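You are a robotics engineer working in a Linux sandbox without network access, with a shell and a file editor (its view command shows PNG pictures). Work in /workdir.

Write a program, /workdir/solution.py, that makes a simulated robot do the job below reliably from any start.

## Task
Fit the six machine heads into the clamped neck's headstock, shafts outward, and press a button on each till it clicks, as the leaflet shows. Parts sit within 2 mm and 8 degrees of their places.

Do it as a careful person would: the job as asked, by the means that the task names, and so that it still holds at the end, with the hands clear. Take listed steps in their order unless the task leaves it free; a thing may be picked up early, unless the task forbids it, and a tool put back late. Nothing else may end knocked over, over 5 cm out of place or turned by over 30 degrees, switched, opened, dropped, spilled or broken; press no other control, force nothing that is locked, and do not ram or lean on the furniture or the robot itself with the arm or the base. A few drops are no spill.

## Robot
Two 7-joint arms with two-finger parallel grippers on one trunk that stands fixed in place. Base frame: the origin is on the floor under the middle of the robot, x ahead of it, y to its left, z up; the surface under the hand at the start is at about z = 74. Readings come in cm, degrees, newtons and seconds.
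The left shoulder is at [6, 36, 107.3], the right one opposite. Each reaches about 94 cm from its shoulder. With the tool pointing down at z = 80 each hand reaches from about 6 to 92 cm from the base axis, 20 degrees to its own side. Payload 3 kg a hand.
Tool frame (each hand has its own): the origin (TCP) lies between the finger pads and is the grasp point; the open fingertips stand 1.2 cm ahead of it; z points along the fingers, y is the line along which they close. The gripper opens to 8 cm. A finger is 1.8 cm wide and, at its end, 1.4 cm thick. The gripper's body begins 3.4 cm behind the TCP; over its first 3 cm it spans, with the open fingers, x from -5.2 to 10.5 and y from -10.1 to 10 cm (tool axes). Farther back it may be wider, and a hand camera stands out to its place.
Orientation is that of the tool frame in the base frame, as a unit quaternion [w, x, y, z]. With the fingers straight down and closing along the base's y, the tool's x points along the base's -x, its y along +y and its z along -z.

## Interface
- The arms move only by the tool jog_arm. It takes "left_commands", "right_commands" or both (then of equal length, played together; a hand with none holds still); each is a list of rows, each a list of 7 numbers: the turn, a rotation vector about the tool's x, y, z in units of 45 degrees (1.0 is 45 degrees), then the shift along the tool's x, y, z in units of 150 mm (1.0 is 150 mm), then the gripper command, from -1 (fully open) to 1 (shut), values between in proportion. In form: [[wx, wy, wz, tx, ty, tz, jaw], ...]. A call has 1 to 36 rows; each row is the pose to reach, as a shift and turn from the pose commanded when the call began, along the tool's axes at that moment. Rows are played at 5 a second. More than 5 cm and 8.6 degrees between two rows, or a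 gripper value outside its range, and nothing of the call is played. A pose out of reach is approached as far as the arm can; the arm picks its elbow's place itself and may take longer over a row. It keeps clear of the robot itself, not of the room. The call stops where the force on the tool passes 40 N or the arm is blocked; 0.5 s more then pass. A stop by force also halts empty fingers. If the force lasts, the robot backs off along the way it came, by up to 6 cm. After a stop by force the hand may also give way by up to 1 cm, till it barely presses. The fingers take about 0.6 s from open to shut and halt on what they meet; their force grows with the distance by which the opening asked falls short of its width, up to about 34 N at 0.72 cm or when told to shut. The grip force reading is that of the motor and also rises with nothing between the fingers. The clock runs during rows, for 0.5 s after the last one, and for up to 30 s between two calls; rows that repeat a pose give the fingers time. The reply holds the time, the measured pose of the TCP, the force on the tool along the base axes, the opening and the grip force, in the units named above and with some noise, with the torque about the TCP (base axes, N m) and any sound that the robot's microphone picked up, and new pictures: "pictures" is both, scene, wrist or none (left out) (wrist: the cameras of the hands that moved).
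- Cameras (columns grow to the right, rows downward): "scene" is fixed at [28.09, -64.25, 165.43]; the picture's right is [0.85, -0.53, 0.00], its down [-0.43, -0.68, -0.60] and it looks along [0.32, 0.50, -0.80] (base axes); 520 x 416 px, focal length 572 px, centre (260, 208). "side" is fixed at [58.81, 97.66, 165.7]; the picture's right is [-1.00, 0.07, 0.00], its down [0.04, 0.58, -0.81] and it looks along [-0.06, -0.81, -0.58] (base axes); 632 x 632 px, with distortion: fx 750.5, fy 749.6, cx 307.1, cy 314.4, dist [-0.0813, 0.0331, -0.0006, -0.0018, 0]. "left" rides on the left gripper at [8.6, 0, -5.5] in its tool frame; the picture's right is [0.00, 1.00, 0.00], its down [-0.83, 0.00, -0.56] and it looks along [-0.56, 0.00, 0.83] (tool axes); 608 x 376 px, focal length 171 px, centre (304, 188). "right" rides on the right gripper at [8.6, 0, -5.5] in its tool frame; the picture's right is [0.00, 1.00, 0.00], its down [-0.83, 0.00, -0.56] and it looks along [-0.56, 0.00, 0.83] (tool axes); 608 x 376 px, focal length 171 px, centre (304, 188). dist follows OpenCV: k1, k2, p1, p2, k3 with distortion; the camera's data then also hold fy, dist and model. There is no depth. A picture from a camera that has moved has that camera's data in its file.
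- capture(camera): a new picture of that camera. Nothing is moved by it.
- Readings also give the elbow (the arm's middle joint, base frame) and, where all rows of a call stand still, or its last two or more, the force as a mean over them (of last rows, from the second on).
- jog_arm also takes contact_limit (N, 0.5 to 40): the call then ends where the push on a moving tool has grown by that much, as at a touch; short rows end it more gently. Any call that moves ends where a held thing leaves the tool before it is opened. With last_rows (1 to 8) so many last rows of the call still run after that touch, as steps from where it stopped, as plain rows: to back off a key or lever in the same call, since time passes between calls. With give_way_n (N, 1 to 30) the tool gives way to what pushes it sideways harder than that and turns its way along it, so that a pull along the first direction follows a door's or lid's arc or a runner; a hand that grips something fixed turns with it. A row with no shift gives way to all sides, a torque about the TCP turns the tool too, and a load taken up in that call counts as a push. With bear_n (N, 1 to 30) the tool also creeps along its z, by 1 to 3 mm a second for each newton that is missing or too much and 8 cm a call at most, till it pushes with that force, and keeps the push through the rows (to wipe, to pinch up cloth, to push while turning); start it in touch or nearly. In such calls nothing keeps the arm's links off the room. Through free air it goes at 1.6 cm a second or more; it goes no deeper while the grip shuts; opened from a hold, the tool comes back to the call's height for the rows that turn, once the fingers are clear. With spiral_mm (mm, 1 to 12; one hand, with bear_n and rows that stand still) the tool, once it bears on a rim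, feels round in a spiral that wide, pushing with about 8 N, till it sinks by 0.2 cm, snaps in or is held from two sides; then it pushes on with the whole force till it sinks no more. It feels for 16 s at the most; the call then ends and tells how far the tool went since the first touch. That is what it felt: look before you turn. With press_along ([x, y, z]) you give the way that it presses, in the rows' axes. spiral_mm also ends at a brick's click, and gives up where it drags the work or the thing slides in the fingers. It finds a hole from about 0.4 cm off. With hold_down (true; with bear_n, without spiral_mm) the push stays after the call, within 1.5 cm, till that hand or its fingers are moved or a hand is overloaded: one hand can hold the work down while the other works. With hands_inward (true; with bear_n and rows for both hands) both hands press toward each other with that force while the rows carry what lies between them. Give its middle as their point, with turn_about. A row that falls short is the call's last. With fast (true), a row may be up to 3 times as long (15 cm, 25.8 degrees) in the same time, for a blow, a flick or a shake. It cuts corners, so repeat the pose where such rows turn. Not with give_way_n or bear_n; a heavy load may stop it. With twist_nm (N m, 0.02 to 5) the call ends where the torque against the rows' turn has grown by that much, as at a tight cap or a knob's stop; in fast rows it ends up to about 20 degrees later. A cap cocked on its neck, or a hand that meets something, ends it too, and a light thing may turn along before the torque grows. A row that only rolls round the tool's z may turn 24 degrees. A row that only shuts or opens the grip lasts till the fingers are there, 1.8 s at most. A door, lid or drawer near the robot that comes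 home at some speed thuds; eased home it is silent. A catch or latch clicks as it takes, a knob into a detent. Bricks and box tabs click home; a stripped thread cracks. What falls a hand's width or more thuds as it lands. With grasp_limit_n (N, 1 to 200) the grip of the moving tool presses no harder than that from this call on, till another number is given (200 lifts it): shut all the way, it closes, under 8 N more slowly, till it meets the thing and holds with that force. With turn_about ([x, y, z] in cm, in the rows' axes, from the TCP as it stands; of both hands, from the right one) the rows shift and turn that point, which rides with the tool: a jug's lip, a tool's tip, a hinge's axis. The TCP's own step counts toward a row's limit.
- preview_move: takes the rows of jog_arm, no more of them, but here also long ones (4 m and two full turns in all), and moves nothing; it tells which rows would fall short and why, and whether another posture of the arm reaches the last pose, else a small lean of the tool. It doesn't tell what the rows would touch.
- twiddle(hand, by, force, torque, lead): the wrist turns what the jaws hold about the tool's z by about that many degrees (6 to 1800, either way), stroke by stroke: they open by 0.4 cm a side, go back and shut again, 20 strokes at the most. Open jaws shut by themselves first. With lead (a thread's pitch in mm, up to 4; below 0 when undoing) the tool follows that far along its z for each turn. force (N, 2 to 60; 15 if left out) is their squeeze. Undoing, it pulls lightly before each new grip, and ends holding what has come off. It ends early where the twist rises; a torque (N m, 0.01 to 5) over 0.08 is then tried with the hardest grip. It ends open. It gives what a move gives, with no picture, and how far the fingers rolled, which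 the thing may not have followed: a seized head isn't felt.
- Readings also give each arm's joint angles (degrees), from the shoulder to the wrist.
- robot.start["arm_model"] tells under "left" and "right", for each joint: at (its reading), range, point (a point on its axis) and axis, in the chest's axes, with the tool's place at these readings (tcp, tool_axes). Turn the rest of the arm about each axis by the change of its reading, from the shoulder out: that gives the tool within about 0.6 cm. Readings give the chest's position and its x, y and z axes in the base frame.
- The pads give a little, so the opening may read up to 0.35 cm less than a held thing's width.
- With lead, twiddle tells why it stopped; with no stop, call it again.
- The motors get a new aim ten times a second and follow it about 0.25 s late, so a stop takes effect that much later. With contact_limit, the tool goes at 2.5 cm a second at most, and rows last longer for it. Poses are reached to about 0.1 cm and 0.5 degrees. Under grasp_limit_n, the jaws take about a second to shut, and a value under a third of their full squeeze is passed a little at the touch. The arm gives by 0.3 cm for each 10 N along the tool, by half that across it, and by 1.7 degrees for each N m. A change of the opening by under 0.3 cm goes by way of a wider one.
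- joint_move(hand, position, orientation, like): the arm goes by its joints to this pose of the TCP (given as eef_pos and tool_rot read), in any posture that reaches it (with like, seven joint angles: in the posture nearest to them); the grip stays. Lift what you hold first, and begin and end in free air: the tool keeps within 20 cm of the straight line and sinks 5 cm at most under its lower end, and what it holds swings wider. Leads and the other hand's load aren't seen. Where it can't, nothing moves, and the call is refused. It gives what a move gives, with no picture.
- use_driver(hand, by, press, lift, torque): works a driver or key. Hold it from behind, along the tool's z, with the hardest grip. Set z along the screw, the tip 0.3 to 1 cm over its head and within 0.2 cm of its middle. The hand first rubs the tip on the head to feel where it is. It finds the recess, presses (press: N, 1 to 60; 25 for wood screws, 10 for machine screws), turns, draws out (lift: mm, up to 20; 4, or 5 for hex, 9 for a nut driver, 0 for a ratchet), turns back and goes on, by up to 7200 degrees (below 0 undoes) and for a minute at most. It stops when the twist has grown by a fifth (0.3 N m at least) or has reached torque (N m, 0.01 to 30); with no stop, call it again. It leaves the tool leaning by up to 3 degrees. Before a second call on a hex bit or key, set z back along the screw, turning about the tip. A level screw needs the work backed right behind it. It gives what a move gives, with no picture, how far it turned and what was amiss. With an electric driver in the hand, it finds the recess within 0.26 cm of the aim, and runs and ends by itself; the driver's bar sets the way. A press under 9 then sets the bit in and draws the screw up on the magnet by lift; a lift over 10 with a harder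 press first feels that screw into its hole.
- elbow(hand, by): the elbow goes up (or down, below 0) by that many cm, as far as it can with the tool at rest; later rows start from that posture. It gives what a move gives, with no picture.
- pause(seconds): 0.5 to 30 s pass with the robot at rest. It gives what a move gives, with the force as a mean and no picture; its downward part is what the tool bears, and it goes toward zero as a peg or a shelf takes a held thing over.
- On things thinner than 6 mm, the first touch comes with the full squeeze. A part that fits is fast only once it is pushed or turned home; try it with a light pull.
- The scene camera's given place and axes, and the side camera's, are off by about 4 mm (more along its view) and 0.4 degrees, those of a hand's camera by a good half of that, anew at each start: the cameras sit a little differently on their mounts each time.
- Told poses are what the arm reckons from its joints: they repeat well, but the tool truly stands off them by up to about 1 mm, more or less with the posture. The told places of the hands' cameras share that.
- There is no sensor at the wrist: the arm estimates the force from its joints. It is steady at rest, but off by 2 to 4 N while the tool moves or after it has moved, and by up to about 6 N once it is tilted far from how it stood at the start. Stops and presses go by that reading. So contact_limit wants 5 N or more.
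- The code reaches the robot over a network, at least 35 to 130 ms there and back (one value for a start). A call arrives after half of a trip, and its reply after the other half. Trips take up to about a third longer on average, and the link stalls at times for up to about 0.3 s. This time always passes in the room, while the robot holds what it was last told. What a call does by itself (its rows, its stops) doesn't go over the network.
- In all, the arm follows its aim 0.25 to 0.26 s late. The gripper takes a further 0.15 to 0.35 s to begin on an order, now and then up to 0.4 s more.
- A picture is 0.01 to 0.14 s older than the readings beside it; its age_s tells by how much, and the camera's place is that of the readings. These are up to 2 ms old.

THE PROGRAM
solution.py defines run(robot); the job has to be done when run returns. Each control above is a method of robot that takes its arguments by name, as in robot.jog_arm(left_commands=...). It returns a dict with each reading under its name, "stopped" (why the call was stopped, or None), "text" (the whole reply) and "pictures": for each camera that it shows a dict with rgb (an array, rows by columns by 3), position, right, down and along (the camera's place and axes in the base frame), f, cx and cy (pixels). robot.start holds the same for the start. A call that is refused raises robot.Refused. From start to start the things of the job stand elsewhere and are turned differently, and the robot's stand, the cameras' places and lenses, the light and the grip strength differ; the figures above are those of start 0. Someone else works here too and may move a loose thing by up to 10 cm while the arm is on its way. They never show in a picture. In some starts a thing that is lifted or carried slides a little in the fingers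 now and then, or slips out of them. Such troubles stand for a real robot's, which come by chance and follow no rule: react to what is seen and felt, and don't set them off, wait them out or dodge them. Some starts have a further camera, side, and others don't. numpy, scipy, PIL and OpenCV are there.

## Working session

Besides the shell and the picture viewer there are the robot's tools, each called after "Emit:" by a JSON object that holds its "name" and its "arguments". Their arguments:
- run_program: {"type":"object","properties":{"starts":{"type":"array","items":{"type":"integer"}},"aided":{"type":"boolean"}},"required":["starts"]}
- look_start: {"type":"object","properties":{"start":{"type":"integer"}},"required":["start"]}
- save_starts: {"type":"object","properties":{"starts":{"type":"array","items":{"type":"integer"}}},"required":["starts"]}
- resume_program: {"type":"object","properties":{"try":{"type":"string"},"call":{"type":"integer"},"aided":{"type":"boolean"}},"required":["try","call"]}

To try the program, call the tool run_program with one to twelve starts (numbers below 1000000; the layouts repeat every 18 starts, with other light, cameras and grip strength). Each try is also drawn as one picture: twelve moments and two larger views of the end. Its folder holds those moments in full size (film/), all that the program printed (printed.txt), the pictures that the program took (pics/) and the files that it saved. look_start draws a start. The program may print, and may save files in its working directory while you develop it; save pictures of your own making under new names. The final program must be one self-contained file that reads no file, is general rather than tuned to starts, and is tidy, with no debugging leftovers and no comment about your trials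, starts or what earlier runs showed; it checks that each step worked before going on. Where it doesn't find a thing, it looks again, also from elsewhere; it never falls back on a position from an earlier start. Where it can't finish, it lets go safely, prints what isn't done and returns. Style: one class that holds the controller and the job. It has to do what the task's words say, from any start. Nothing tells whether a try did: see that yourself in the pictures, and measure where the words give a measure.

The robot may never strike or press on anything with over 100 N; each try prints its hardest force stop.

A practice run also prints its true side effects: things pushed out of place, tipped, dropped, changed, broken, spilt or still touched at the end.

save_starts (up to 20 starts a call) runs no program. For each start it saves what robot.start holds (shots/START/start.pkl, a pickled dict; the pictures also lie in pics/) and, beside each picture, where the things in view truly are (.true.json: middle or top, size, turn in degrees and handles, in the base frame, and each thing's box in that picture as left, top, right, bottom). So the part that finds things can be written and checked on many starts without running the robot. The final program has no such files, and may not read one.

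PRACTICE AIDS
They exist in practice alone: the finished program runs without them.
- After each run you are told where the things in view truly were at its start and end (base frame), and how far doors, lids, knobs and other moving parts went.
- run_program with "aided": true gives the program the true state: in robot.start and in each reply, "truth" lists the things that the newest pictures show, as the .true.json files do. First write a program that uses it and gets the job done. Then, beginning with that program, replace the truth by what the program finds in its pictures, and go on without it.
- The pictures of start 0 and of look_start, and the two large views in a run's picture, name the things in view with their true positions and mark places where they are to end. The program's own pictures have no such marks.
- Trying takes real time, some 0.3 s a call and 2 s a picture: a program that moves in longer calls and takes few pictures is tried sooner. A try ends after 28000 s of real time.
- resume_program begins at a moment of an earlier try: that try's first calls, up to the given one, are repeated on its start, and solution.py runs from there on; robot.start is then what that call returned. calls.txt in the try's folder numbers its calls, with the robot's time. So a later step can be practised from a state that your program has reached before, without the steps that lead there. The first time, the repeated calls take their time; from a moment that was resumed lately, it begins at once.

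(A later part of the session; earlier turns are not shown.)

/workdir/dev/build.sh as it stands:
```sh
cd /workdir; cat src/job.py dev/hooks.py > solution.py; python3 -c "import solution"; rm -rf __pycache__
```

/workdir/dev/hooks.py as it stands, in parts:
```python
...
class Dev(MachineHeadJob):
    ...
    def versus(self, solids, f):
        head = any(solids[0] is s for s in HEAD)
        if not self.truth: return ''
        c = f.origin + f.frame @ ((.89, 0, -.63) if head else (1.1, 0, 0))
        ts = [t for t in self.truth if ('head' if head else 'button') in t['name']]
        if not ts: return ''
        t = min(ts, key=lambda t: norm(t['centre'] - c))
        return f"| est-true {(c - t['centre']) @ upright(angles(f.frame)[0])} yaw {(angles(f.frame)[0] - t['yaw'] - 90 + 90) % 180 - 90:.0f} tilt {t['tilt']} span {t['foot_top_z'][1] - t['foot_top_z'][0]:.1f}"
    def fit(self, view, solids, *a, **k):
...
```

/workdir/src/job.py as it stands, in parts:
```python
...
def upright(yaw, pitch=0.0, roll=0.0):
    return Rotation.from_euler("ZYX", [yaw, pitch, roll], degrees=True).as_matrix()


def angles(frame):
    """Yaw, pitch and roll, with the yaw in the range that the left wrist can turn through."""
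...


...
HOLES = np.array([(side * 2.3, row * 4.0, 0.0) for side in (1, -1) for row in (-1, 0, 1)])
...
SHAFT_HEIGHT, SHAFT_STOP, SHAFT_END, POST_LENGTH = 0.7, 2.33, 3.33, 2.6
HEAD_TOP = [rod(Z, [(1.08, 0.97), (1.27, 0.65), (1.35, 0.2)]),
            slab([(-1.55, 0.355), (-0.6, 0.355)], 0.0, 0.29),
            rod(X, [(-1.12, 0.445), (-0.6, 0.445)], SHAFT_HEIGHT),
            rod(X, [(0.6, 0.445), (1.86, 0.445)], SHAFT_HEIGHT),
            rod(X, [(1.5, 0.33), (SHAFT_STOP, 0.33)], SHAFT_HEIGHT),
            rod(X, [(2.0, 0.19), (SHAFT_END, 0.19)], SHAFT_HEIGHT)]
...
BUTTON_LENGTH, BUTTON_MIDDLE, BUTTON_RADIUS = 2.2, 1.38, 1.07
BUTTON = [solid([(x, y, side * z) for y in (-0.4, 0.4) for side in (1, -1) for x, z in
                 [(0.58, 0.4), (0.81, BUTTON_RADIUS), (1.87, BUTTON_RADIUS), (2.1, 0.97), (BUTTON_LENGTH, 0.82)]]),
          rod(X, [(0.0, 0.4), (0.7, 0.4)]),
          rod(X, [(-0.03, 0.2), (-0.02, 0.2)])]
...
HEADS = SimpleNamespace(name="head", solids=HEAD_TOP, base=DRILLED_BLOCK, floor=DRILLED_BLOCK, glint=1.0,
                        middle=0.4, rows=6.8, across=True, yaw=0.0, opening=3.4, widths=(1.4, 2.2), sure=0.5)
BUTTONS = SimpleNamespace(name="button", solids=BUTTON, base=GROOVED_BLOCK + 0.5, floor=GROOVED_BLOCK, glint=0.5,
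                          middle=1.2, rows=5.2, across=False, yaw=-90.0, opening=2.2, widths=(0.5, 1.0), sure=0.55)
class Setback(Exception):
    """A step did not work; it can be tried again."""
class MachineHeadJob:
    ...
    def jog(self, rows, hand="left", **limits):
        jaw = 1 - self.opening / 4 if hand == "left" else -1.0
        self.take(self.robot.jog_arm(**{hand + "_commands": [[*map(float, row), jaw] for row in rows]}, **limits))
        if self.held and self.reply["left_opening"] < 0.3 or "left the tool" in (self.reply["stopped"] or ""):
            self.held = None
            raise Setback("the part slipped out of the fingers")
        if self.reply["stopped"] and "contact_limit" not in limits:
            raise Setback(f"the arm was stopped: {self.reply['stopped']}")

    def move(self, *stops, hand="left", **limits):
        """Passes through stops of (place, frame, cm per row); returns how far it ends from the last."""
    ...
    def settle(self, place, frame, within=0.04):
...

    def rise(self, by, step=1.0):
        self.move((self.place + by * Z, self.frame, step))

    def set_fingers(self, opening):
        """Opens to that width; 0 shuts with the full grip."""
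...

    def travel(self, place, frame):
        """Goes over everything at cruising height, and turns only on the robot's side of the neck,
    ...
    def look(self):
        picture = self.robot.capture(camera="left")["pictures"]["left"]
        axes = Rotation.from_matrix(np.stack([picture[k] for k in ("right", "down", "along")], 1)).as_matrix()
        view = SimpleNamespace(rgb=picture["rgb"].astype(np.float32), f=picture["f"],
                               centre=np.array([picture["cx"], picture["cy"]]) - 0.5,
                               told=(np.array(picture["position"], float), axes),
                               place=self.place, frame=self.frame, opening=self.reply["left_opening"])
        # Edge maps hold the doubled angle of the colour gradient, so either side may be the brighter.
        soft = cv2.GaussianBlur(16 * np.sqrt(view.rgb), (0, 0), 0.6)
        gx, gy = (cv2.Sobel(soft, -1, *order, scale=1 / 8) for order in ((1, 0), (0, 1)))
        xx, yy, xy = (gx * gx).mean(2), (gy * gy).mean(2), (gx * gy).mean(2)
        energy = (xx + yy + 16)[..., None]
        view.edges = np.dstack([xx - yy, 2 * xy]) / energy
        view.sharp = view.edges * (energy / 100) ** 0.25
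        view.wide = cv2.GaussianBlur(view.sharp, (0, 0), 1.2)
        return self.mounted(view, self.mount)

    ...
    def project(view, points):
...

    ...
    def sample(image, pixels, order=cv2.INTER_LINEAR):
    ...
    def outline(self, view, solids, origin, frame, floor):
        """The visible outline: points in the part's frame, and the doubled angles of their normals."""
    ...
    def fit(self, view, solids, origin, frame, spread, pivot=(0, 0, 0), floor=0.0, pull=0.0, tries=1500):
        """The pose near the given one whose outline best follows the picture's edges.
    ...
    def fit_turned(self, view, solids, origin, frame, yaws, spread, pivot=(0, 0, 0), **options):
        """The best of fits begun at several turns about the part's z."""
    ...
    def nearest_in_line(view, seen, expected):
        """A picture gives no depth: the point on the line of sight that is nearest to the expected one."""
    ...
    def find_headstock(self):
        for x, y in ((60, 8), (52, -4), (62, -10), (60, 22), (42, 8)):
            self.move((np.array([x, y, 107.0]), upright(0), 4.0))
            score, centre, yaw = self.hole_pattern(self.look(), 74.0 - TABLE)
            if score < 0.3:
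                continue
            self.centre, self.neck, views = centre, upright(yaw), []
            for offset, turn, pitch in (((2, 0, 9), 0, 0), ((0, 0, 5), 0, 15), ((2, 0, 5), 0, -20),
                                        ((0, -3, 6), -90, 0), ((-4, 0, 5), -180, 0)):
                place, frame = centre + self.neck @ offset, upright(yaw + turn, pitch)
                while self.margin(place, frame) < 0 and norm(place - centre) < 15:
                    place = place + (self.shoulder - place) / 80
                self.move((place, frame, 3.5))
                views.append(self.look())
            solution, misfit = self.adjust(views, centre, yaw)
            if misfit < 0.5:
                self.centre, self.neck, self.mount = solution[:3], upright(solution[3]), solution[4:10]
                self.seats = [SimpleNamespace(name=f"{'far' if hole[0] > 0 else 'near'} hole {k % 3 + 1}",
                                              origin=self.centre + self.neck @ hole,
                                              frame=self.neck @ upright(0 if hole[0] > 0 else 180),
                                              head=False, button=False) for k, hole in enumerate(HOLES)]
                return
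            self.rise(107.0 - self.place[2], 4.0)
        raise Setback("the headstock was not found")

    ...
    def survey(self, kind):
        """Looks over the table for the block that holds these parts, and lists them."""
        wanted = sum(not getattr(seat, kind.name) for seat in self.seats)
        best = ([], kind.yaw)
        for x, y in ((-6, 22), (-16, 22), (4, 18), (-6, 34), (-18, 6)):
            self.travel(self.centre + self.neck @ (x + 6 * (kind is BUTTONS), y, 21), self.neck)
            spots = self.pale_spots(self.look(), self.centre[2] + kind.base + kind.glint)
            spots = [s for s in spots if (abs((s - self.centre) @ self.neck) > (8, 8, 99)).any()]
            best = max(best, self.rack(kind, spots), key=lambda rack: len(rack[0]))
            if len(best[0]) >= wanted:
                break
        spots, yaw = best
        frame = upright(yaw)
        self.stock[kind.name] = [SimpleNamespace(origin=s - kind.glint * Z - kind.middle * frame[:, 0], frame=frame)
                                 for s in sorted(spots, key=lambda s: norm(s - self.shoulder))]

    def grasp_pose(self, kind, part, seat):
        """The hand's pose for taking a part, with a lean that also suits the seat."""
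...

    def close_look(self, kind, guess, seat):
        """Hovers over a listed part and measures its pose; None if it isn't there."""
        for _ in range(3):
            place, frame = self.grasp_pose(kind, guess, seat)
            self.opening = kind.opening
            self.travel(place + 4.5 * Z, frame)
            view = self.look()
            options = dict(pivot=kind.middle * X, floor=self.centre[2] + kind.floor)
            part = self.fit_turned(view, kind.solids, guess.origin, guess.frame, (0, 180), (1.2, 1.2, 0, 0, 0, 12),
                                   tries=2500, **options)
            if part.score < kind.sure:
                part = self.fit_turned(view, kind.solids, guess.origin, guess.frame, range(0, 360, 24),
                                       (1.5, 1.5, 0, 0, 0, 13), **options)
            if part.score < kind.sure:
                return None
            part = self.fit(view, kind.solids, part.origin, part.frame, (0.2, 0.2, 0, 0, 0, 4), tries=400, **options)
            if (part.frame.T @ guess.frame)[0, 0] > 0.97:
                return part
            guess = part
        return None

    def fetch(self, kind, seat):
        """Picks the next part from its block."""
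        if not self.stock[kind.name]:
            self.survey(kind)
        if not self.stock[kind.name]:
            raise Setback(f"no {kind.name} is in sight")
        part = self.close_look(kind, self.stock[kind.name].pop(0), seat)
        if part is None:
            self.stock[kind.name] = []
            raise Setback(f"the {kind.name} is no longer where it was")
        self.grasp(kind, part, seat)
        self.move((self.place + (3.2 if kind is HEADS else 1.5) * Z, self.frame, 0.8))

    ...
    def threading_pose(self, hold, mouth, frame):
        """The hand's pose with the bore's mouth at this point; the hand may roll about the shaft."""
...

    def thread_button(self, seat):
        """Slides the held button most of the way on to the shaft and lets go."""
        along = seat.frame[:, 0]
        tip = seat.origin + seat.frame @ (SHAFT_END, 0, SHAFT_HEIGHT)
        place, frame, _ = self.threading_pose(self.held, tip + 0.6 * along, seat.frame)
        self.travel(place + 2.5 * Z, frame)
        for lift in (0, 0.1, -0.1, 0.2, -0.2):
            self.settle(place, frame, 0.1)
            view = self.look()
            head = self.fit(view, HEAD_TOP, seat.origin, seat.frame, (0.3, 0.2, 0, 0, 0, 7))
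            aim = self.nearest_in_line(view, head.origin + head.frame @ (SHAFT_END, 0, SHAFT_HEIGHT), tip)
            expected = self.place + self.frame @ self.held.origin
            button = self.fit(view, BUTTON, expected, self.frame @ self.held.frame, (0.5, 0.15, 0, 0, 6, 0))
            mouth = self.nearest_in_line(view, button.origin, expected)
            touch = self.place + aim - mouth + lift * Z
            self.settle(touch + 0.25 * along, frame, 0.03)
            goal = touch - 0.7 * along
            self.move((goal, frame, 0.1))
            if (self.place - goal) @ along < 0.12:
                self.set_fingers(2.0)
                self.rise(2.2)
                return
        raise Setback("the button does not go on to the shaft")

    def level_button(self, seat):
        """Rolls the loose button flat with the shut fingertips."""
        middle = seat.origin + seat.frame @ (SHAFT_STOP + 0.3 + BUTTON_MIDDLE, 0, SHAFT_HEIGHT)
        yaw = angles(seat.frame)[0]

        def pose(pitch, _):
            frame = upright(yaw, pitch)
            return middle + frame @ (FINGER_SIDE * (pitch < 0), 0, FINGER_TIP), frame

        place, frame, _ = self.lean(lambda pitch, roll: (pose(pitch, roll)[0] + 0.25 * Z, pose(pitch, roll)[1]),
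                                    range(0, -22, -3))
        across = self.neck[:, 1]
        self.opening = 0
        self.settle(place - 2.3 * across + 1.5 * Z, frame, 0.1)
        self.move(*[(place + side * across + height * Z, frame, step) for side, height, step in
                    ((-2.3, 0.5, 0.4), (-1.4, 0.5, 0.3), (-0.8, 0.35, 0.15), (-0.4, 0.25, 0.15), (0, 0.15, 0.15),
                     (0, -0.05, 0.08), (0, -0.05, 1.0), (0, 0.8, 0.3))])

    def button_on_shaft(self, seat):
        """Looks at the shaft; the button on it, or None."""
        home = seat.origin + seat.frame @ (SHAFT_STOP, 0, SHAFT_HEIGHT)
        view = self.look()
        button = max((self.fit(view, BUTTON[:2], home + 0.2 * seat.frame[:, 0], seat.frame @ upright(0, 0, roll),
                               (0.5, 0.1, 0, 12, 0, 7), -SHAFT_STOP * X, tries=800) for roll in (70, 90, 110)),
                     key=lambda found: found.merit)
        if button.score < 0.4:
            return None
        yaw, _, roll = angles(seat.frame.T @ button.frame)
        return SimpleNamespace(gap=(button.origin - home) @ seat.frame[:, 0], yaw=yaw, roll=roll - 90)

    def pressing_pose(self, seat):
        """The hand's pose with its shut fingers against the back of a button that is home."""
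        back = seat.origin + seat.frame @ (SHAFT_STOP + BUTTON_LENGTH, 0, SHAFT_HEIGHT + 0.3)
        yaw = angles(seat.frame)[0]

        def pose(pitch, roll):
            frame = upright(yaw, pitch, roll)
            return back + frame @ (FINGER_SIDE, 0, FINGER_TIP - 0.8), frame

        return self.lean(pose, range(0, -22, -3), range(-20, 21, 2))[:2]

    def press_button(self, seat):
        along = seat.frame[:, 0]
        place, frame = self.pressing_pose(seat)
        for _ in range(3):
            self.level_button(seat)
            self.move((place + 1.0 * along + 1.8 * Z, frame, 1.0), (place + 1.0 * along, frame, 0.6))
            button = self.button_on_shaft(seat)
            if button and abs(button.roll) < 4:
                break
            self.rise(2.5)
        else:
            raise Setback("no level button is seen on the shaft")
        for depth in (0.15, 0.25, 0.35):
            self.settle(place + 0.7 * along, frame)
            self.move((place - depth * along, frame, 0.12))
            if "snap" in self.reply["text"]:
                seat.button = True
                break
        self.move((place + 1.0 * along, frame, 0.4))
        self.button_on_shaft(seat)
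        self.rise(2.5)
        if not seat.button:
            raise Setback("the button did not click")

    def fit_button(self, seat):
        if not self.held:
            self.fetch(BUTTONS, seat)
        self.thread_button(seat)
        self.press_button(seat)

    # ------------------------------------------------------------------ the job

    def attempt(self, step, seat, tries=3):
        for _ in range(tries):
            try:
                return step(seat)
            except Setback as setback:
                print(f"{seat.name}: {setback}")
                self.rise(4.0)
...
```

View /workdir/view/a.png

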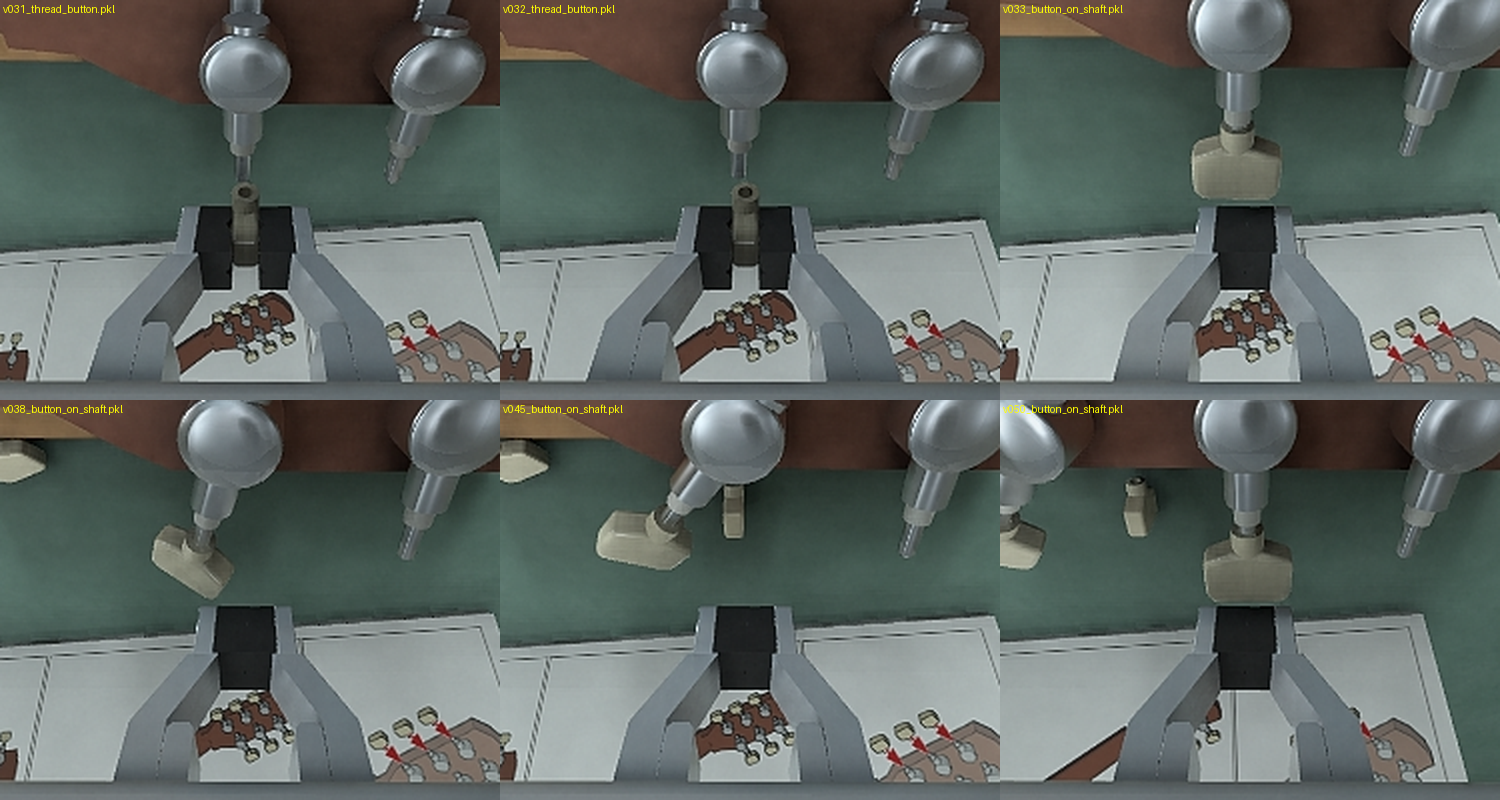

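```bash
cd /workdir && cat > dev/off.py <<'EOF'
"""offline helpers for the pkl views of dev/hooks.py"""
import sys, pickle, glob, importlib.util
import numpy as np, cv2
sys.path.insert(0,'/workdir/src')
sys.dont_write_bytecode=True
from job import *
np.set_printoptions(precision=2, suppress=True, linewidth=200)
def load(f):
    d=pickle.load(open(f,'rb'))
    J=MachineHeadJob.__new__(MachineHeadJob)
    J.place,J.frame,J.mount,J.centre,J.neck,J.held=d['place'],d['frame'],d['mount'],d['centre_'],d['neck'],d['held']
    J.reply={'left_opening':d['opening']}; J.shoulder=np.array([6,36,107.3]); J.opening=d['opening']
    eye,axes=d['told']
    pic=dict(rgb=d['rgb'],f=d['f'],cx=d['centre'][0]+.5,cy=d['centre'][1]+.5,position=eye,right=axes[:,0],down=axes[:,1],along=axes[:,2])
    J.robot=SimpleNamespace(capture=lambda **k:{'pictures':{'left':pic}})
    v=J.look(); v.truth=d['truth']; v.name=f.split('/')[-2][-8:]+'/'+f.split('/')[-1][:-4]
    if J.centre is not None:
        J.seats=[SimpleNamespace(name=str(k),origin=J.centre+J.neck@h,frame=J.neck@upright(0 if h[0]>0 else 180)) for k,h in enumerate(HOLES)]
    return J,v
def seat_near(J): return min(J.seats,key=lambda s:norm(s.origin+3*s.frame[:,0]-J.place))
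def draw(J,v,items,at,half=45,s=4,txt=''):
    c=J.project(v,np.asarray(at,float)).round().astype(int); x0,y0=c-half
    im=cv2.warpAffine(v.rgb,np.array([[s,0,-x0*s+(s-1)/2],[0,s,-y0*s+(s-1)/2]],float),(2*half*s,2*half*s),flags=cv2.INTER_CUBIC).clip(0,255).astype(np.uint8)
    T=lambda uv:((uv-(x0,y0))*s+(s-1)/2).round().astype(np.int32)
    for solids,f,*fl in items:
        for u in T(J.project(v,f.origin+J.outline(v,solids,f.origin,f.frame,fl[0] if fl else 0)[0]@f.frame.T)): cv2.circle(im,tuple(map(int,u)),1,(0,255,255),-1)
    for k,t in enumerate((v.name+'\n'+txt).split('\n')): cv2.putText(im,t,(3,12+13*k),0,.42,(255,255,0),1)
    return im
def sheet(ims,cols,out='/workdir/view/a.png'):
    ims=ims+[0*ims[0]]*(-len(ims)%cols)
    cv2.imwrite(out,np.vstack([np.hstack(ims[i:i+cols]) for i in range(0,len(ims),cols)])[...,::-1])
def tnear(v,name,p,r=3):
    return [t for t in v.truth or [] if name in t['name'] and norm(np.array(t['centre'])-p)<r]
EOF
cat > dev/t.py <<'EOF'
from off import *
ims=[]
for f in sorted(glob.glob('/workdir/runs/013_start1/v*_button_on_shaft.pkl')):
    J,v=load(f); seat=seat_near(J)
    head=J.fit(v,HEAD_TOP,seat.origin,seat.frame,(0.3,0.2,0,0,0,8))
    home=head.origin+head.frame@(SHAFT_STOP,0,SHAFT_HEIGHT)
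    b=max((J.fit(v,BUTTON[:2],home+.3*head.frame[:,0],head.frame@upright(0,0,r),(.5,0,.08,16,0,0),tries=500) for r in range(0,180,30)),key=lambda f:f.merit)
    t=tnear(v,'button',home+seat.frame[:,0])
    txt=f"h {head.score:.2f} {head.change[[0,1,5]]}\nb {b.score:.2f} gap {(b.origin-home)@head.frame[:,0]:.2f} roll {angles(b.frame)[2]%180-90:.1f}"
    print(v.name,txt.replace('\n',' '),[((np.array(x['centre'])-seat.origin),x['foot_top_z']) for x in t])
    ims.append(draw(J,v,[(HEAD_TOP,head),(BUTTON[:2],b)],home,half=55,s=3,txt=txt))
sheet(ims,4)
for n in (28,29,30,36,41,42,43):
    J,v=load(glob.glob(f'/workdir/runs/013_start1/v{n:03d}*')[0])
    o=J.place.copy(); o[2]=J.centre[2]+BUTTONS.base; o-=1.38*J.frame[:,0]
    opt=dict(pivot=1.2*X,floor=J.centre[2]+BUTTONS.floor,tries=2500)
    r=[J.fit_turned(v,BUTTON,o,J.frame,(y,),(1.2,1.2,0,0,0,12),**opt) for y in (0,180)]
    print(n,angles(J.frame)[0].round(),[(round(float(x.score),2),round(float(x.merit),2),len(J.outline(v,BUTTON,x.origin,x.frame,opt['floor'])[0])) for x in r])
EOF
cd dev && python3 t.py
```

```text
3_start1/v033_button_on_shaft h 0.64 [ 0.07 -0.07 -2.  ] b 0.49 gap 0.18 roll 5.2 [(array([ 3.56, -0.13,  0.68]), [80.5, 81.3])]
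3_start1/v034_button_on_shaft h 0.63 [ 0.06 -0.06 -2.35] b 0.48 gap 0.17 roll 6.8 [(array([ 3.56, -0.13,  0.68]), [80.5, 81.3])]
3_start1/v035_button_on_shaft h 0.62 [ 0.04 -0.09 -1.99] b 0.45 gap 0.15 roll 8.4 [(array([ 3.56, -0.13,  0.68]), [80.5, 81.3])]
3_start1/v038_button_on_shaft h 0.29 [ 0.3  -0.2  -7.39] b 0.12 gap -0.05 roll -2.5 [(array([ 3.86, -1.33,  0.18]), [79.2, 81.5])]
3_start1/v039_button_on_shaft h 0.29 [ 0.3  -0.18 -7.27] b 0.07 gap -0.01 roll 0.2 [(array([ 3.86, -1.33,  0.18]), [79.3, 81.4])]
3_start1/v040_button_on_shaft h 0.26 [ 0.28 -0.2  -6.55] b 0.15 gap -0.04 roll -1.2 [(array([ 3.86, -1.33,  0.18]), [79.3, 81.4])]
3_start1/v045_button_on_shaft h 0.24 [ 0.3  -0.2   1.13] b 0.15 gap 0.02 roll -0.2 [(array([ 3.26, -2.43,  0.18]), [79.4, 81.5])]
3_start1/v046_button_on_shaft h 0.27 [ 0.26 -0.2   1.03] b 0.16 gap -0.09 roll 0.6 [(array([ 3.26, -2.43,  0.18]), [79.4, 81.5])]
3_start1/v047_button_on_shaft h 0.30 [ 0.24 -0.2   0.91] b 0.14 gap 0.04 roll 0.5 [(array([ 3.26, -2.43,  0.18]), [79.4, 81.5])]
3_start1/v050_button_on_shaft h 0.63 [ 0.05 -0.02  0.98] b 0.53 gap 0.26 roll -0.4 [(array([3.68, 0.07, 0.68]), [80.5, 81.3])]
3_start1/v051_button_on_shaft h 0.62 [ 0.08 -0.05  1.51] b 0.54 gap 0.22 roll 1.9 [(array([3.68, 0.07, 0.68]), [80.5, 81.3])]
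3_start1/v052_button_on_shaft h 0.63 [ 0.01 -0.01  1.43] b 0.53 gap -0.00 roll -0.2 [(array([3.38, 0.17, 0.68]), [80.5, 81.4])]
28 -99.0 [(0.78, 1.32, 60), (0.81, 1.39, 47)]
29 81.0 [(0.7, 1.17, 60), (0.81, 1.48, 47)]
30 -99.0 [(0.82, 1.39, 61), (0.81, 1.36, 46)]
36 -99.0 [(0.83, 1.46, 60), (0.84, 1.43, 47)]
41 -99.0 [(0.82, 1.23, 60), (0.78, 1.16, 47)]
42 81.0 [(0.74, 1.33, 60), (0.83, 1.54, 47)]
43 -99.0 [(0.85, 1.37, 60), (0.84, 1.36, 47)]
```

View /workdir/view/a.png

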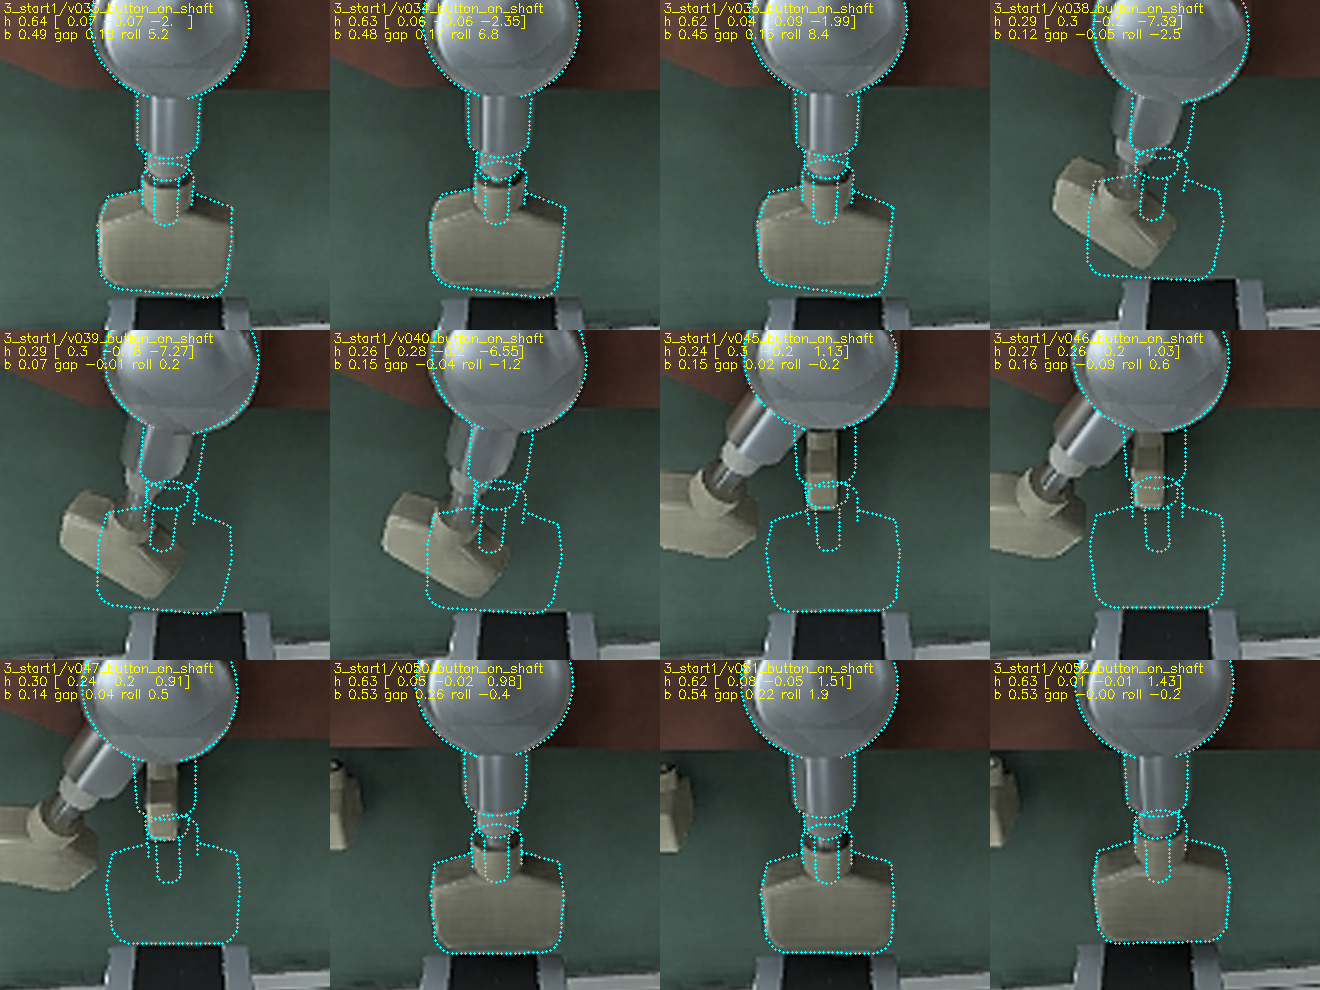

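```bash
cd /workdir && cat > dev/t.py <<'EOF'
from off import *
ims=[]
for n in (28,29,30,36,41,42,43,48):
    J,v=load(glob.glob(f'/workdir/runs/013_start1/v{n:03d}*')[0])
    o=J.place.copy(); o[2]=J.centre[2]+BUTTONS.base; o-=1.38*J.frame[:,0]
    opt=dict(pivot=1.2*X,floor=J.centre[2]+BUTTONS.floor,tries=2500)
    r=J.fit_turned(v,BUTTON,o,J.frame,(0,),(1.2,1.2,0,0,0,12),**opt)
    ims.append(draw(J,v,[],r.origin+r.frame[:,0],half=24,s=6))
    ims.append(draw(J,v,[(BUTTON,r,opt['floor'])],r.origin+r.frame[:,0],half=24,s=6))
sheet(ims,4)
EOF
cd dev && python3 t.py
```

```text
(no output)
```

View /workdir/view/a.png

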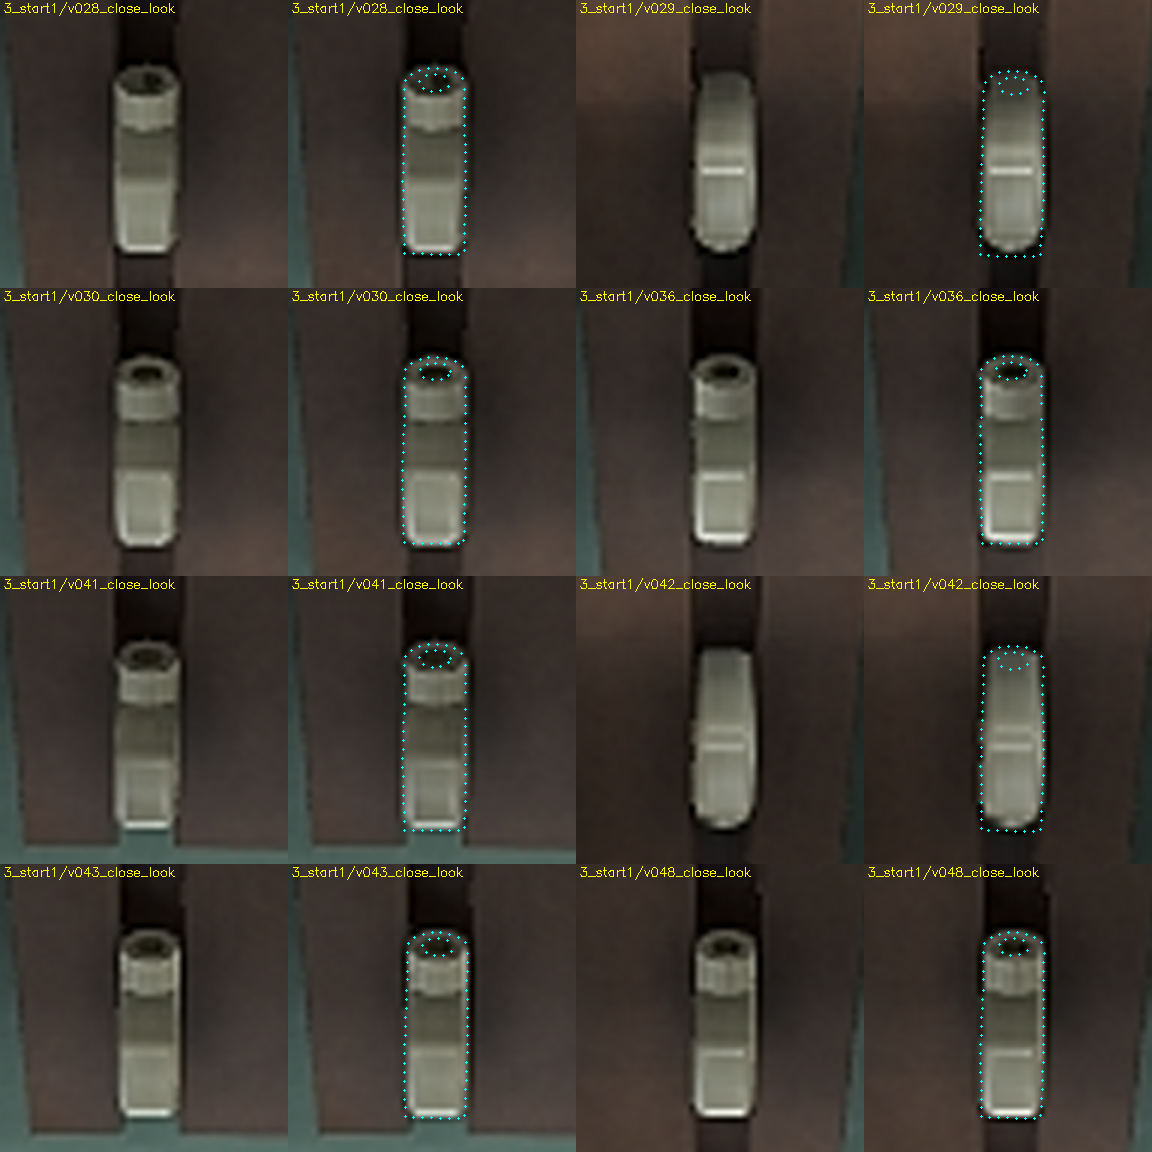

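```bash
cd /workdir && python3 - <<'EOF'
import re
s=open('src/job.py').read()
def sub(a,b,n=1):
    global s
    assert s.count(a)==n,(a,s.count(a))
    s=s.replace(a,b)
def between(a,b,new):
    global s
    i=s.index(a); j=s.index(b,i); s=s[:i]+new+s[j:]
sub('''    def rise(self, by, step=1.0):
        self.move((self.place + by * Z, self.frame, step))
''','''    def shift(self, by, step=1.0):
        self.move((self.place + by, self.frame, step))
''')
s=re.sub(r'self\.rise\(([0-9.]+)\)',r'self.shift(\1 * Z)',s)
sub('self.rise(107.0 - self.place[2], 4.0)','self.shift((107.0 - self.place[2]) * Z, 4.0)')
sub('head=False, button=False)','head=False, threaded=False, button=False)')
sub('''            spots = [s for s in spots if (abs((s - self.centre) @ self.neck) > (8, 8, 99)).any()]
''','''            spots = [s for s in spots if 8 < abs((s - self.centre) @ self.neck)[:2].max() < 45]
''')
between('    def close_look(','    def fetch(','''    def shows_bore(self, view, button):
        """Whether the dark bore is seen in the end that faces the camera."""
        ring = BUTTON[1].points[:24] @ button.frame.T
        bore, collar = (np.median(self.sample(view.rgb[..., 1], self.project(view, button.origin + size * ring)[None]))
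                        for size in (0.2, 0.78))
        return bore < 0.8 * collar

    def close_look(self, kind, guess, seat):
        """Hovers over a listed part and measures its pose; None if it isn't there."""
        for _ in range(4):
            place, frame = self.grasp_pose(kind, guess, seat)
            self.opening = kind.opening
            self.travel(place + 4.5 * Z, frame)
            view = self.look()
            options = dict(pivot=kind.middle * X, floor=self.centre[2] + kind.floor)
            likely, possible = ((0, 180), range(0, 360, 24)) if kind is HEADS else ((0,), range(-72, 96, 24))
            part = self.fit_turned(view, kind.solids, guess.origin, guess.frame, likely, (1.2, 1.2, 0, 0, 0, 12),
                                   tries=2500, **options)
            if part.score < kind.sure:
                part = self.fit_turned(view, kind.solids, guess.origin, guess.frame, possible,
                                       (1.5, 1.5, 0, 0, 0, 13), **options)
            if part.score < kind.sure:
                return None
            part = self.fit(view, kind.solids, part.origin, part.frame, (0.2, 0.2, 0, 0, 0, 4), tries=400, **options)
            if (part.frame.T @ guess.frame)[0, 0] > 0.97:
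                if kind is HEADS or self.shows_bore(view, part):
                    return part
                part.origin, part.frame = part.origin + 2 * kind.middle * part.frame[:, 0], part.frame @ upright(180)
            guess = part
        return None

''')
sub("self.move((self.place + (3.2 if kind is HEADS else 1.5) * Z, self.frame, 0.8))","self.shift((3.2 if kind is HEADS else 1.5) * Z, 0.8)")
between('    def thread_button(','    def level_button(','''    def thread_button(self, seat):
        """Slides the held button most of the way on to the shaft and lets go."""
        along = seat.frame[:, 0]
        tip = seat.origin + seat.frame @ (SHAFT_END, 0, SHAFT_HEIGHT)
        place, frame, _ = self.threading_pose(self.held, tip + 0.6 * along, seat.frame)
        self.travel(place + 2.5 * Z, frame)
        for lift in (0, 0.1, -0.1, 0.2, -0.2):
            self.settle(place, frame, 0.15)
            view = self.look()
            head = self.fit(view, HEAD_TOP, seat.origin, seat.frame, (0.3, 0.2, 0, 0, 0, 7))
            if head.score < 0.42:
                raise Setback("the head is not seen in its place")
            aim = self.nearest_in_line(view, head.origin + head.frame @ (SHAFT_END, 0, SHAFT_HEIGHT), tip)
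            expected = self.place + self.frame @ self.held.origin
            button = self.fit(view, BUTTON, expected, self.frame @ self.held.frame, (0.5, 0.15, 0, 0, 6, 0))
            mouth = self.nearest_in_line(view, button.origin, expected)
            touch = self.place + aim - mouth + lift * Z
            self.settle(touch + 0.25 * along, frame, 0.04)
            self.move((touch - 0.7 * along, frame, 0.1), contact_limit=5)
            if (touch - self.place) @ along > 0.5:
                seat.threaded = True
                self.set_fingers(2.0)
                self.shift(2.2 * Z)
                return
            self.shift(0.7 * along, 0.3)
        raise Setback("the button does not go on to the shaft")

''')
between('    def button_on_shaft(','    def pressing_pose(','''    def button_on_shaft(self, seat):
        """Looks at a shaft: how far its button is from home and from level, and its yaw. None if there is none."""
        view = self.look()
        head = self.fit(view, HEAD_TOP[:-1], seat.origin, seat.frame, (0.3, 0.2, 0, 0, 0, 8))
        home = head.origin + head.frame @ (SHAFT_STOP, 0, SHAFT_HEIGHT)
        button = max((self.fit(view, BUTTON[:2], home + 0.3 * head.frame[:, 0], head.frame @ upright(0, 0, roll),
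                               (0.5, 0.08, 0.08, 16, 4, 4), tries=800) for roll in range(0, 180, 30)),
                     key=lambda found: found.merit)
        if button.score < 0.35:
            return None
        middle = (button.origin + BUTTON_MIDDLE * button.frame[:, 0] - seat.origin) @ seat.frame
        return SimpleNamespace(gap=(button.origin - home) @ head.frame[:, 0], aside=middle[1],
                               roll=angles(button.frame)[2] % 180 - 90)

''')
between('    def press_button(','    # ------------------------------------------------------------------ the job','''    def press_button(self, seat):
        along = seat.frame[:, 0]
        place, frame = self.pressing_pose(seat)
        for _ in range(3):
            self.level_button(seat)
            self.move((place + 1.0 * along + 1.8 * Z, frame, 1.0), (place + 1.0 * along, frame, 0.6))
            button = self.button_on_shaft(seat)
            if button is None:
                seat.threaded = False
                raise Setback("the button is not on the shaft")
            if abs(button.roll) < 10:
                break
            self.shift(2.5 * Z)
        else:
            raise Setback("the button does not lie level")
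        for depth in (0.15, 0.25, 0.35):
            self.settle(place + 0.7 * along, frame, 0.08)
            self.move((place - depth * along, frame, 0.12))
            seat.button = "snap" in self.reply["text"]
            self.shift(1.0 * along, 0.4)
            if seat.button:
                break
        self.button_on_shaft(seat)
        self.shift(2.5 * Z)
        if not seat.button:
            raise Setback("the button did not click")

    def fit_button(self, seat):
        if not seat.threaded:
            if not self.held:
                self.fetch(BUTTONS, seat)
            self.thread_button(seat)
        self.press_button(seat)

''')
open('src/job.py','w').write(s)
EOF
cat > dev/t.py <<'EOF'
from off import *
for n in (28,29,30,36,41,42,43,48):
    J,v=load(glob.glob(f'/workdir/runs/013_start1/v{n:03d}*')[0])
    o=J.place.copy(); o[2]=J.centre[2]+BUTTONS.base; o-=1.38*J.frame[:,0]
    opt=dict(pivot=1.2*X,floor=J.centre[2]+BUTTONS.floor,tries=2500)
    b=J.fit_turned(v,BUTTON,o,J.frame,(0,),(1.2,1.2,0,0,0,12),**opt)
    ring = BUTTON[1].points[:24] @ b.frame.T
    print(n,J.shows_bore(v,b),[np.median(J.sample(v.rgb[..., 1], J.project(v, b.origin + size * ring)[None])) for size in (0.2, 0.78)])
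for f in sorted(glob.glob('/workdir/runs/013_start1/v*_button_on_shaft.pkl')):
    J,v=load(f); print(v.name,J.button_on_shaft(seat_near(J)))
EOF
cd dev && python3 t.py
```

```text
28 True [np.float32(29.698242), np.float32(64.86865)]
29 False [np.float32(58.226074), np.float32(57.103516)]
30 True [np.float32(22.464844), np.float32(76.214355)]
36 True [np.float32(16.214844), np.float32(76.21631)]
41 True [np.float32(29.351562), np.float32(58.020508)]
42 False [np.float32(77.899414), np.float32(79.17871)]
43 True [np.float32(28.677734), np.float32(70.03955)]
48 True [np.float32(23.391602), np.float32(74.64844)]
3_start1/v033_button_on_shaft namespace(gap=np.float64(0.11179687499999809), aside=np.float64(-0.1699355482314217), roll=np.float64(0.3911787711153778))
3_start1/v034_button_on_shaft namespace(gap=np.float64(0.09019531250000606), aside=np.float64(-0.16130452143917912), roll=np.float64(1.2026636781250204))
3_start1/v035_button_on_shaft namespace(gap=np.float64(0.09999999999998704), aside=np.float64(-0.19923829709303562), roll=np.float64(1.0126631264428312))
3_start1/v038_button_on_shaft None
3_start1/v039_button_on_shaft None
3_start1/v040_button_on_shaft None
3_start1/v045_button_on_shaft None
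3_start1/v046_button_on_shaft None
3_start1/v047_button_on_shaft None
3_start1/v050_button_on_shaft namespace(gap=np.float64(0.2860546875), aside=np.float64(0.0602159865411473), roll=np.float64(1.4479790708675324))
3_start1/v051_button_on_shaft namespace(gap=np.float64(0.23082031250000498), aside=np.float64(0.05994869045444857), roll=np.float64(1.32166854449774))
3_start1/v052_button_on_shaft namespace(gap=np.float64(0.045156250000003464), aside=np.float64(0.13133192910096841), roll=np.float64(-0.19286079636293607))
```

```bash
cd /workdir && sh dev/build.sh
```

```text
(no output)
```

Emit:
{"name": "run_program", "arguments": {"starts": [1,0,11,12], "aided": true}}

```text
start 1: the program ran to its end; ended at 510 s after 289 calls; force stops 0; side effects: none; picture: runs/014_start1/film.png
truly, at the start (base frame, cm): machine head middle [49.6, 30.6, 76.6], turned -106.0 degrees; machine head middle [48.1, 25.6, 76.6], turned -106.0 degrees; machine head middle [46.7, 20.6, 76.6], turned -106.0 degrees; machine head middle [56.1, 28.7, 76.6], turned -106.0 degrees; machine head middle [54.6, 23.7, 76.6], turned -106.0 degrees; machine head middle [53.2, 18.7, 76.6], turned -106.0 degrees; tuning button middle [66.4, 30.3, 76.3], turned -100.0 degrees; tuning button middle [65.6, 25.2, 76.3], turned -100.0 degrees; tuning button middle [64.7, 20.1, 76.3], turned -100.0 degrees; tuning button middle [71.6, 29.5, 76.3], turned -100.0 degrees; tuning button middle [70.7, 24.3, 76.3], turned -100.0 degrees; tuning button middle [69.8, 19.2, 76.3], turned -100.0 degrees; leaflet middle [93.1, -6.7, 87.3], turned -84.0 degrees; drilled walnut block middle [51.5, 24.6, 75.6], turned -106.0 degrees
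truly, at the end (base frame, cm): machine head middle [68.9, 7.0, 79.6], turned -91.0 degrees; machine head middle [68.9, -1.0, 79.6], turned -90.0 degrees; machine head middle [68.9, 3.0, 79.6], turned -90.0 degrees; machine head middle [62.5, 7.0, 79.6], turned 91.0 degrees; machine head middle [62.5, -0.9, 79.6], turned 87.0 degrees; machine head middle [62.5, 3.0, 79.6], turned 91.0 degrees; tuning button middle [71.4, 3.0, 80.9], turned -90.0 degrees; tuning button middle [71.4, -1.0, 80.9], turned -90.0 degrees; tuning button middle [71.4, 6.9, 80.9], turned -91.0 degrees; tuning button middle [60.0, 3.0, 80.9], turned -89.0 degrees; tuning button middle [60.0, -0.8, 80.9], turned -93.0 degrees; tuning button middle [60.0, 6.9, 80.9], turned -89.0 degrees; drilled walnut block middle [51.5, 24.6, 75.6], turned -106.0 degrees; grooved walnut block middle [68.2, 24.8, 74.9], turned -100.0 degrees

start 0: the program ran to its end; ended at 498 s after 271 calls; force stops 0; side effects: none; picture: runs/014_start0/film.png
truly, at the start (base frame, cm): machine head middle [49.3, 24.9, 76.6], turned -106.0 degrees; machine head middle [47.9, 19.9, 76.6], turned -106.0 degrees; machine head middle [46.5, 14.9, 76.6], turned -106.0 degrees; machine head middle [55.8, 23.1, 76.6], turned -106.0 degrees; machine head middle [54.4, 18.1, 76.6], turned -106.0 degrees; machine head middle [53.0, 13.1, 76.6], turned -106.0 degrees; tuning button middle [78.5, 18.0, 76.3], turned -88.0 degrees; tuning button middle [78.7, 12.8, 76.3], turned -88.0 degrees; tuning button middle [78.9, 7.6, 76.3], turned -88.0 degrees; tuning button middle [83.7, 18.2, 76.3], turned -88.0 degrees; tuning button middle [83.9, 13.0, 76.3], turned -88.0 degrees; tuning button middle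 [84.1, 7.8, 76.3], turned -88.0 degrees; leaflet middle [80.5, -23.8, 87.3], turned -91.0 degrees; drilled walnut block middle [51.2, 19.0, 75.6], turned -106.0 degrees
truly, at the end (base frame, cm): machine head middle [63.9, -11.0, 79.6], turned -89.0 degrees; machine head middle [63.9, -6.9, 79.6], turned -87.0 degrees; machine head middle [63.9, -2.9, 79.6], turned -86.0 degrees; machine head middle [57.5, -11.0, 79.6], turned 89.0 degrees; machine head middle [57.5, -7.0, 79.6], turned 89.0 degrees; machine head middle [57.5, -3.1, 79.6], turned 92.0 degrees; tuning button middle [66.4, -10.9, 80.9], turned -89.0 degrees; tuning button middle [66.4, -6.8, 80.9], turned -87.0 degrees; tuning button middle [66.4, -2.7, 80.9], turned -86.0 degrees; tuning button middle [55.0, -11.0, 80.9], turned -91.0 degrees; tuning button middle [55.0, -7.0, 80.9], turned -91.0 degrees; tuning button middle [55.0, -3.1, 80.9], turned -88.0 degrees; drilled walnut block middle [51.2, 18.9, 75.6], turned -106.0 degrees

start 11: the program ran to its end; ended at 562 s after 283 calls; force stops 0; side effects: none; picture: runs/014_start11/film.png
truly, at the start (base frame, cm): machine head middle [53.9, 12.7, 76.6], turned -83.0 degrees; machine head middle [54.5, 7.6, 76.6], turned -83.0 degrees; machine head middle [55.1, 2.4, 76.6], turned -83.0 degrees; machine head middle [60.7, 13.5, 76.6], turned -83.0 degrees; machine head middle [61.3, 8.4, 76.6], turned -83.0 degrees; machine head middle [61.9, 3.2, 76.6], turned -83.0 degrees; tuning button middle [75.1, 16.6, 76.3], turned -59.0 degrees; tuning button middle [77.8, 12.1, 76.3], turned -59.0 degrees; tuning button middle [80.5, 7.7, 76.3], turned -59.0 degrees; tuning button middle [79.6, 19.3, 76.3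], turned -59.0 degrees; tuning button middle [82.3, 14.8, 76.3], turned -59.0 degrees; tuning button middle [85.0, 10.4, 76.3], turned -59.0 degrees; drilled walnut block middle [58.0, 8.0, 75.6], turned -83.0 degrees
truly, at the end (base frame, cm): machine head middle [68.9, -16.1, 79.6], turned -92.0 degrees; machine head middle [68.9, -12.0, 79.6], turned -90.0 degrees; machine head middle [62.5, -16.0, 79.6], turned 89.0 degrees; machine head middle [68.9, -7.9, 79.6], turned -88.0 degrees; machine head middle [62.5, -12.0, 79.6], turned 90.0 degrees; machine head middle [62.5, -8.0, 79.6], turned 89.0 degrees; tuning button middle [71.4, -16.1, 80.9], turned -92.0 degrees; tuning button middle [71.4, -7.8, 80.9], turned -88.0 degrees; tuning button middle [80.4, 7.6, 76.3], turned -63.0 degrees; tuning button middle [71.4, -12.0, 80.9], turned -90.0 degrees; tuning button middle [60.0, -16.0, 80.9], turned -91.0 degrees; tuning button middle [84.9, 10.3, 76.3], turned -55.0 degrees; drilled walnut block middle [58.0, 8.0, 75.6], turned -83.0 degrees; grooved walnut block middle [79.9, 13.4, 74.9], turned -59.0 degrees

start 12: the program ran to its end; ended at 500 s after 277 calls; force stops 0; side effects: none; picture: runs/014_start12/film.png
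truly, at the start (base frame, cm): machine head middle [47.3, 19.4, 76.6], turned -81.0 degrees; machine head middle [48.2, 14.2, 76.6], turned -81.0 degrees; machine head middle [49.0, 9.1, 76.6], turned -81.0 degrees; machine head middle [54.0, 20.5, 76.6], turned -81.0 degrees; machine head middle [54.9, 15.3, 76.6], turned -81.0 degrees; machine head middle [55.7, 10.2, 76.6], turned -81.0 degrees; tuning button middle [72.5, 8.2, 76.3], turned -73.0 degrees; tuning button middle [74.0, 3.2, 76.3], turned -73.0 degrees; tuning button middle [75.5, -1.8, 76.3], turned -73.0 degrees; tuning button middle [77.4, 9.7, 76.3], turned -73.0 degrees; tuning button middle [79.0, 4.7, 76.3], turned -73.0 degrees; tuning button middle [80.5, -0.2, 76.3], turned -73.0 degrees; drilled walnut block middle [51.6, 14.8, 75.6], turned -81.0 degrees
truly, at the end (base frame, cm): machine head middle [68.9, -11.0, 79.6], turned -90.0 degrees; machine head middle [68.9, -6.9, 79.6], turned -88.0 degrees; machine head middle [62.5, -11.0, 79.6], turned 90.0 degrees; machine head middle [68.9, -3.0, 79.6], turned -90.0 degrees; machine head middle [62.5, -7.0, 79.6], turned 89.0 degrees; machine head middle [62.5, -3.0, 79.6], turned 89.0 degrees; tuning button middle [71.4, -11.0, 80.9], turned -90.0 degrees; tuning button middle [71.4, -6.9, 80.9], turned -88.0 degrees; tuning button middle [60.0, -11.0, 80.9], turned -90.0 degrees; tuning button middle [71.4, -3.0, 80.9], turned -90.0 degrees; tuning button middle [60.0, -7.0, 80.9], turned -91.0 degrees; tuning button middle [80.5, -0.3, 76.3], turned -75.0 degrees; drilled walnut block middle [51.6, 14.8, 75.6], turned -81.0 degrees; grooved walnut block middle [76.6, 4.0, 74.9], turned -74.0 degrees
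```

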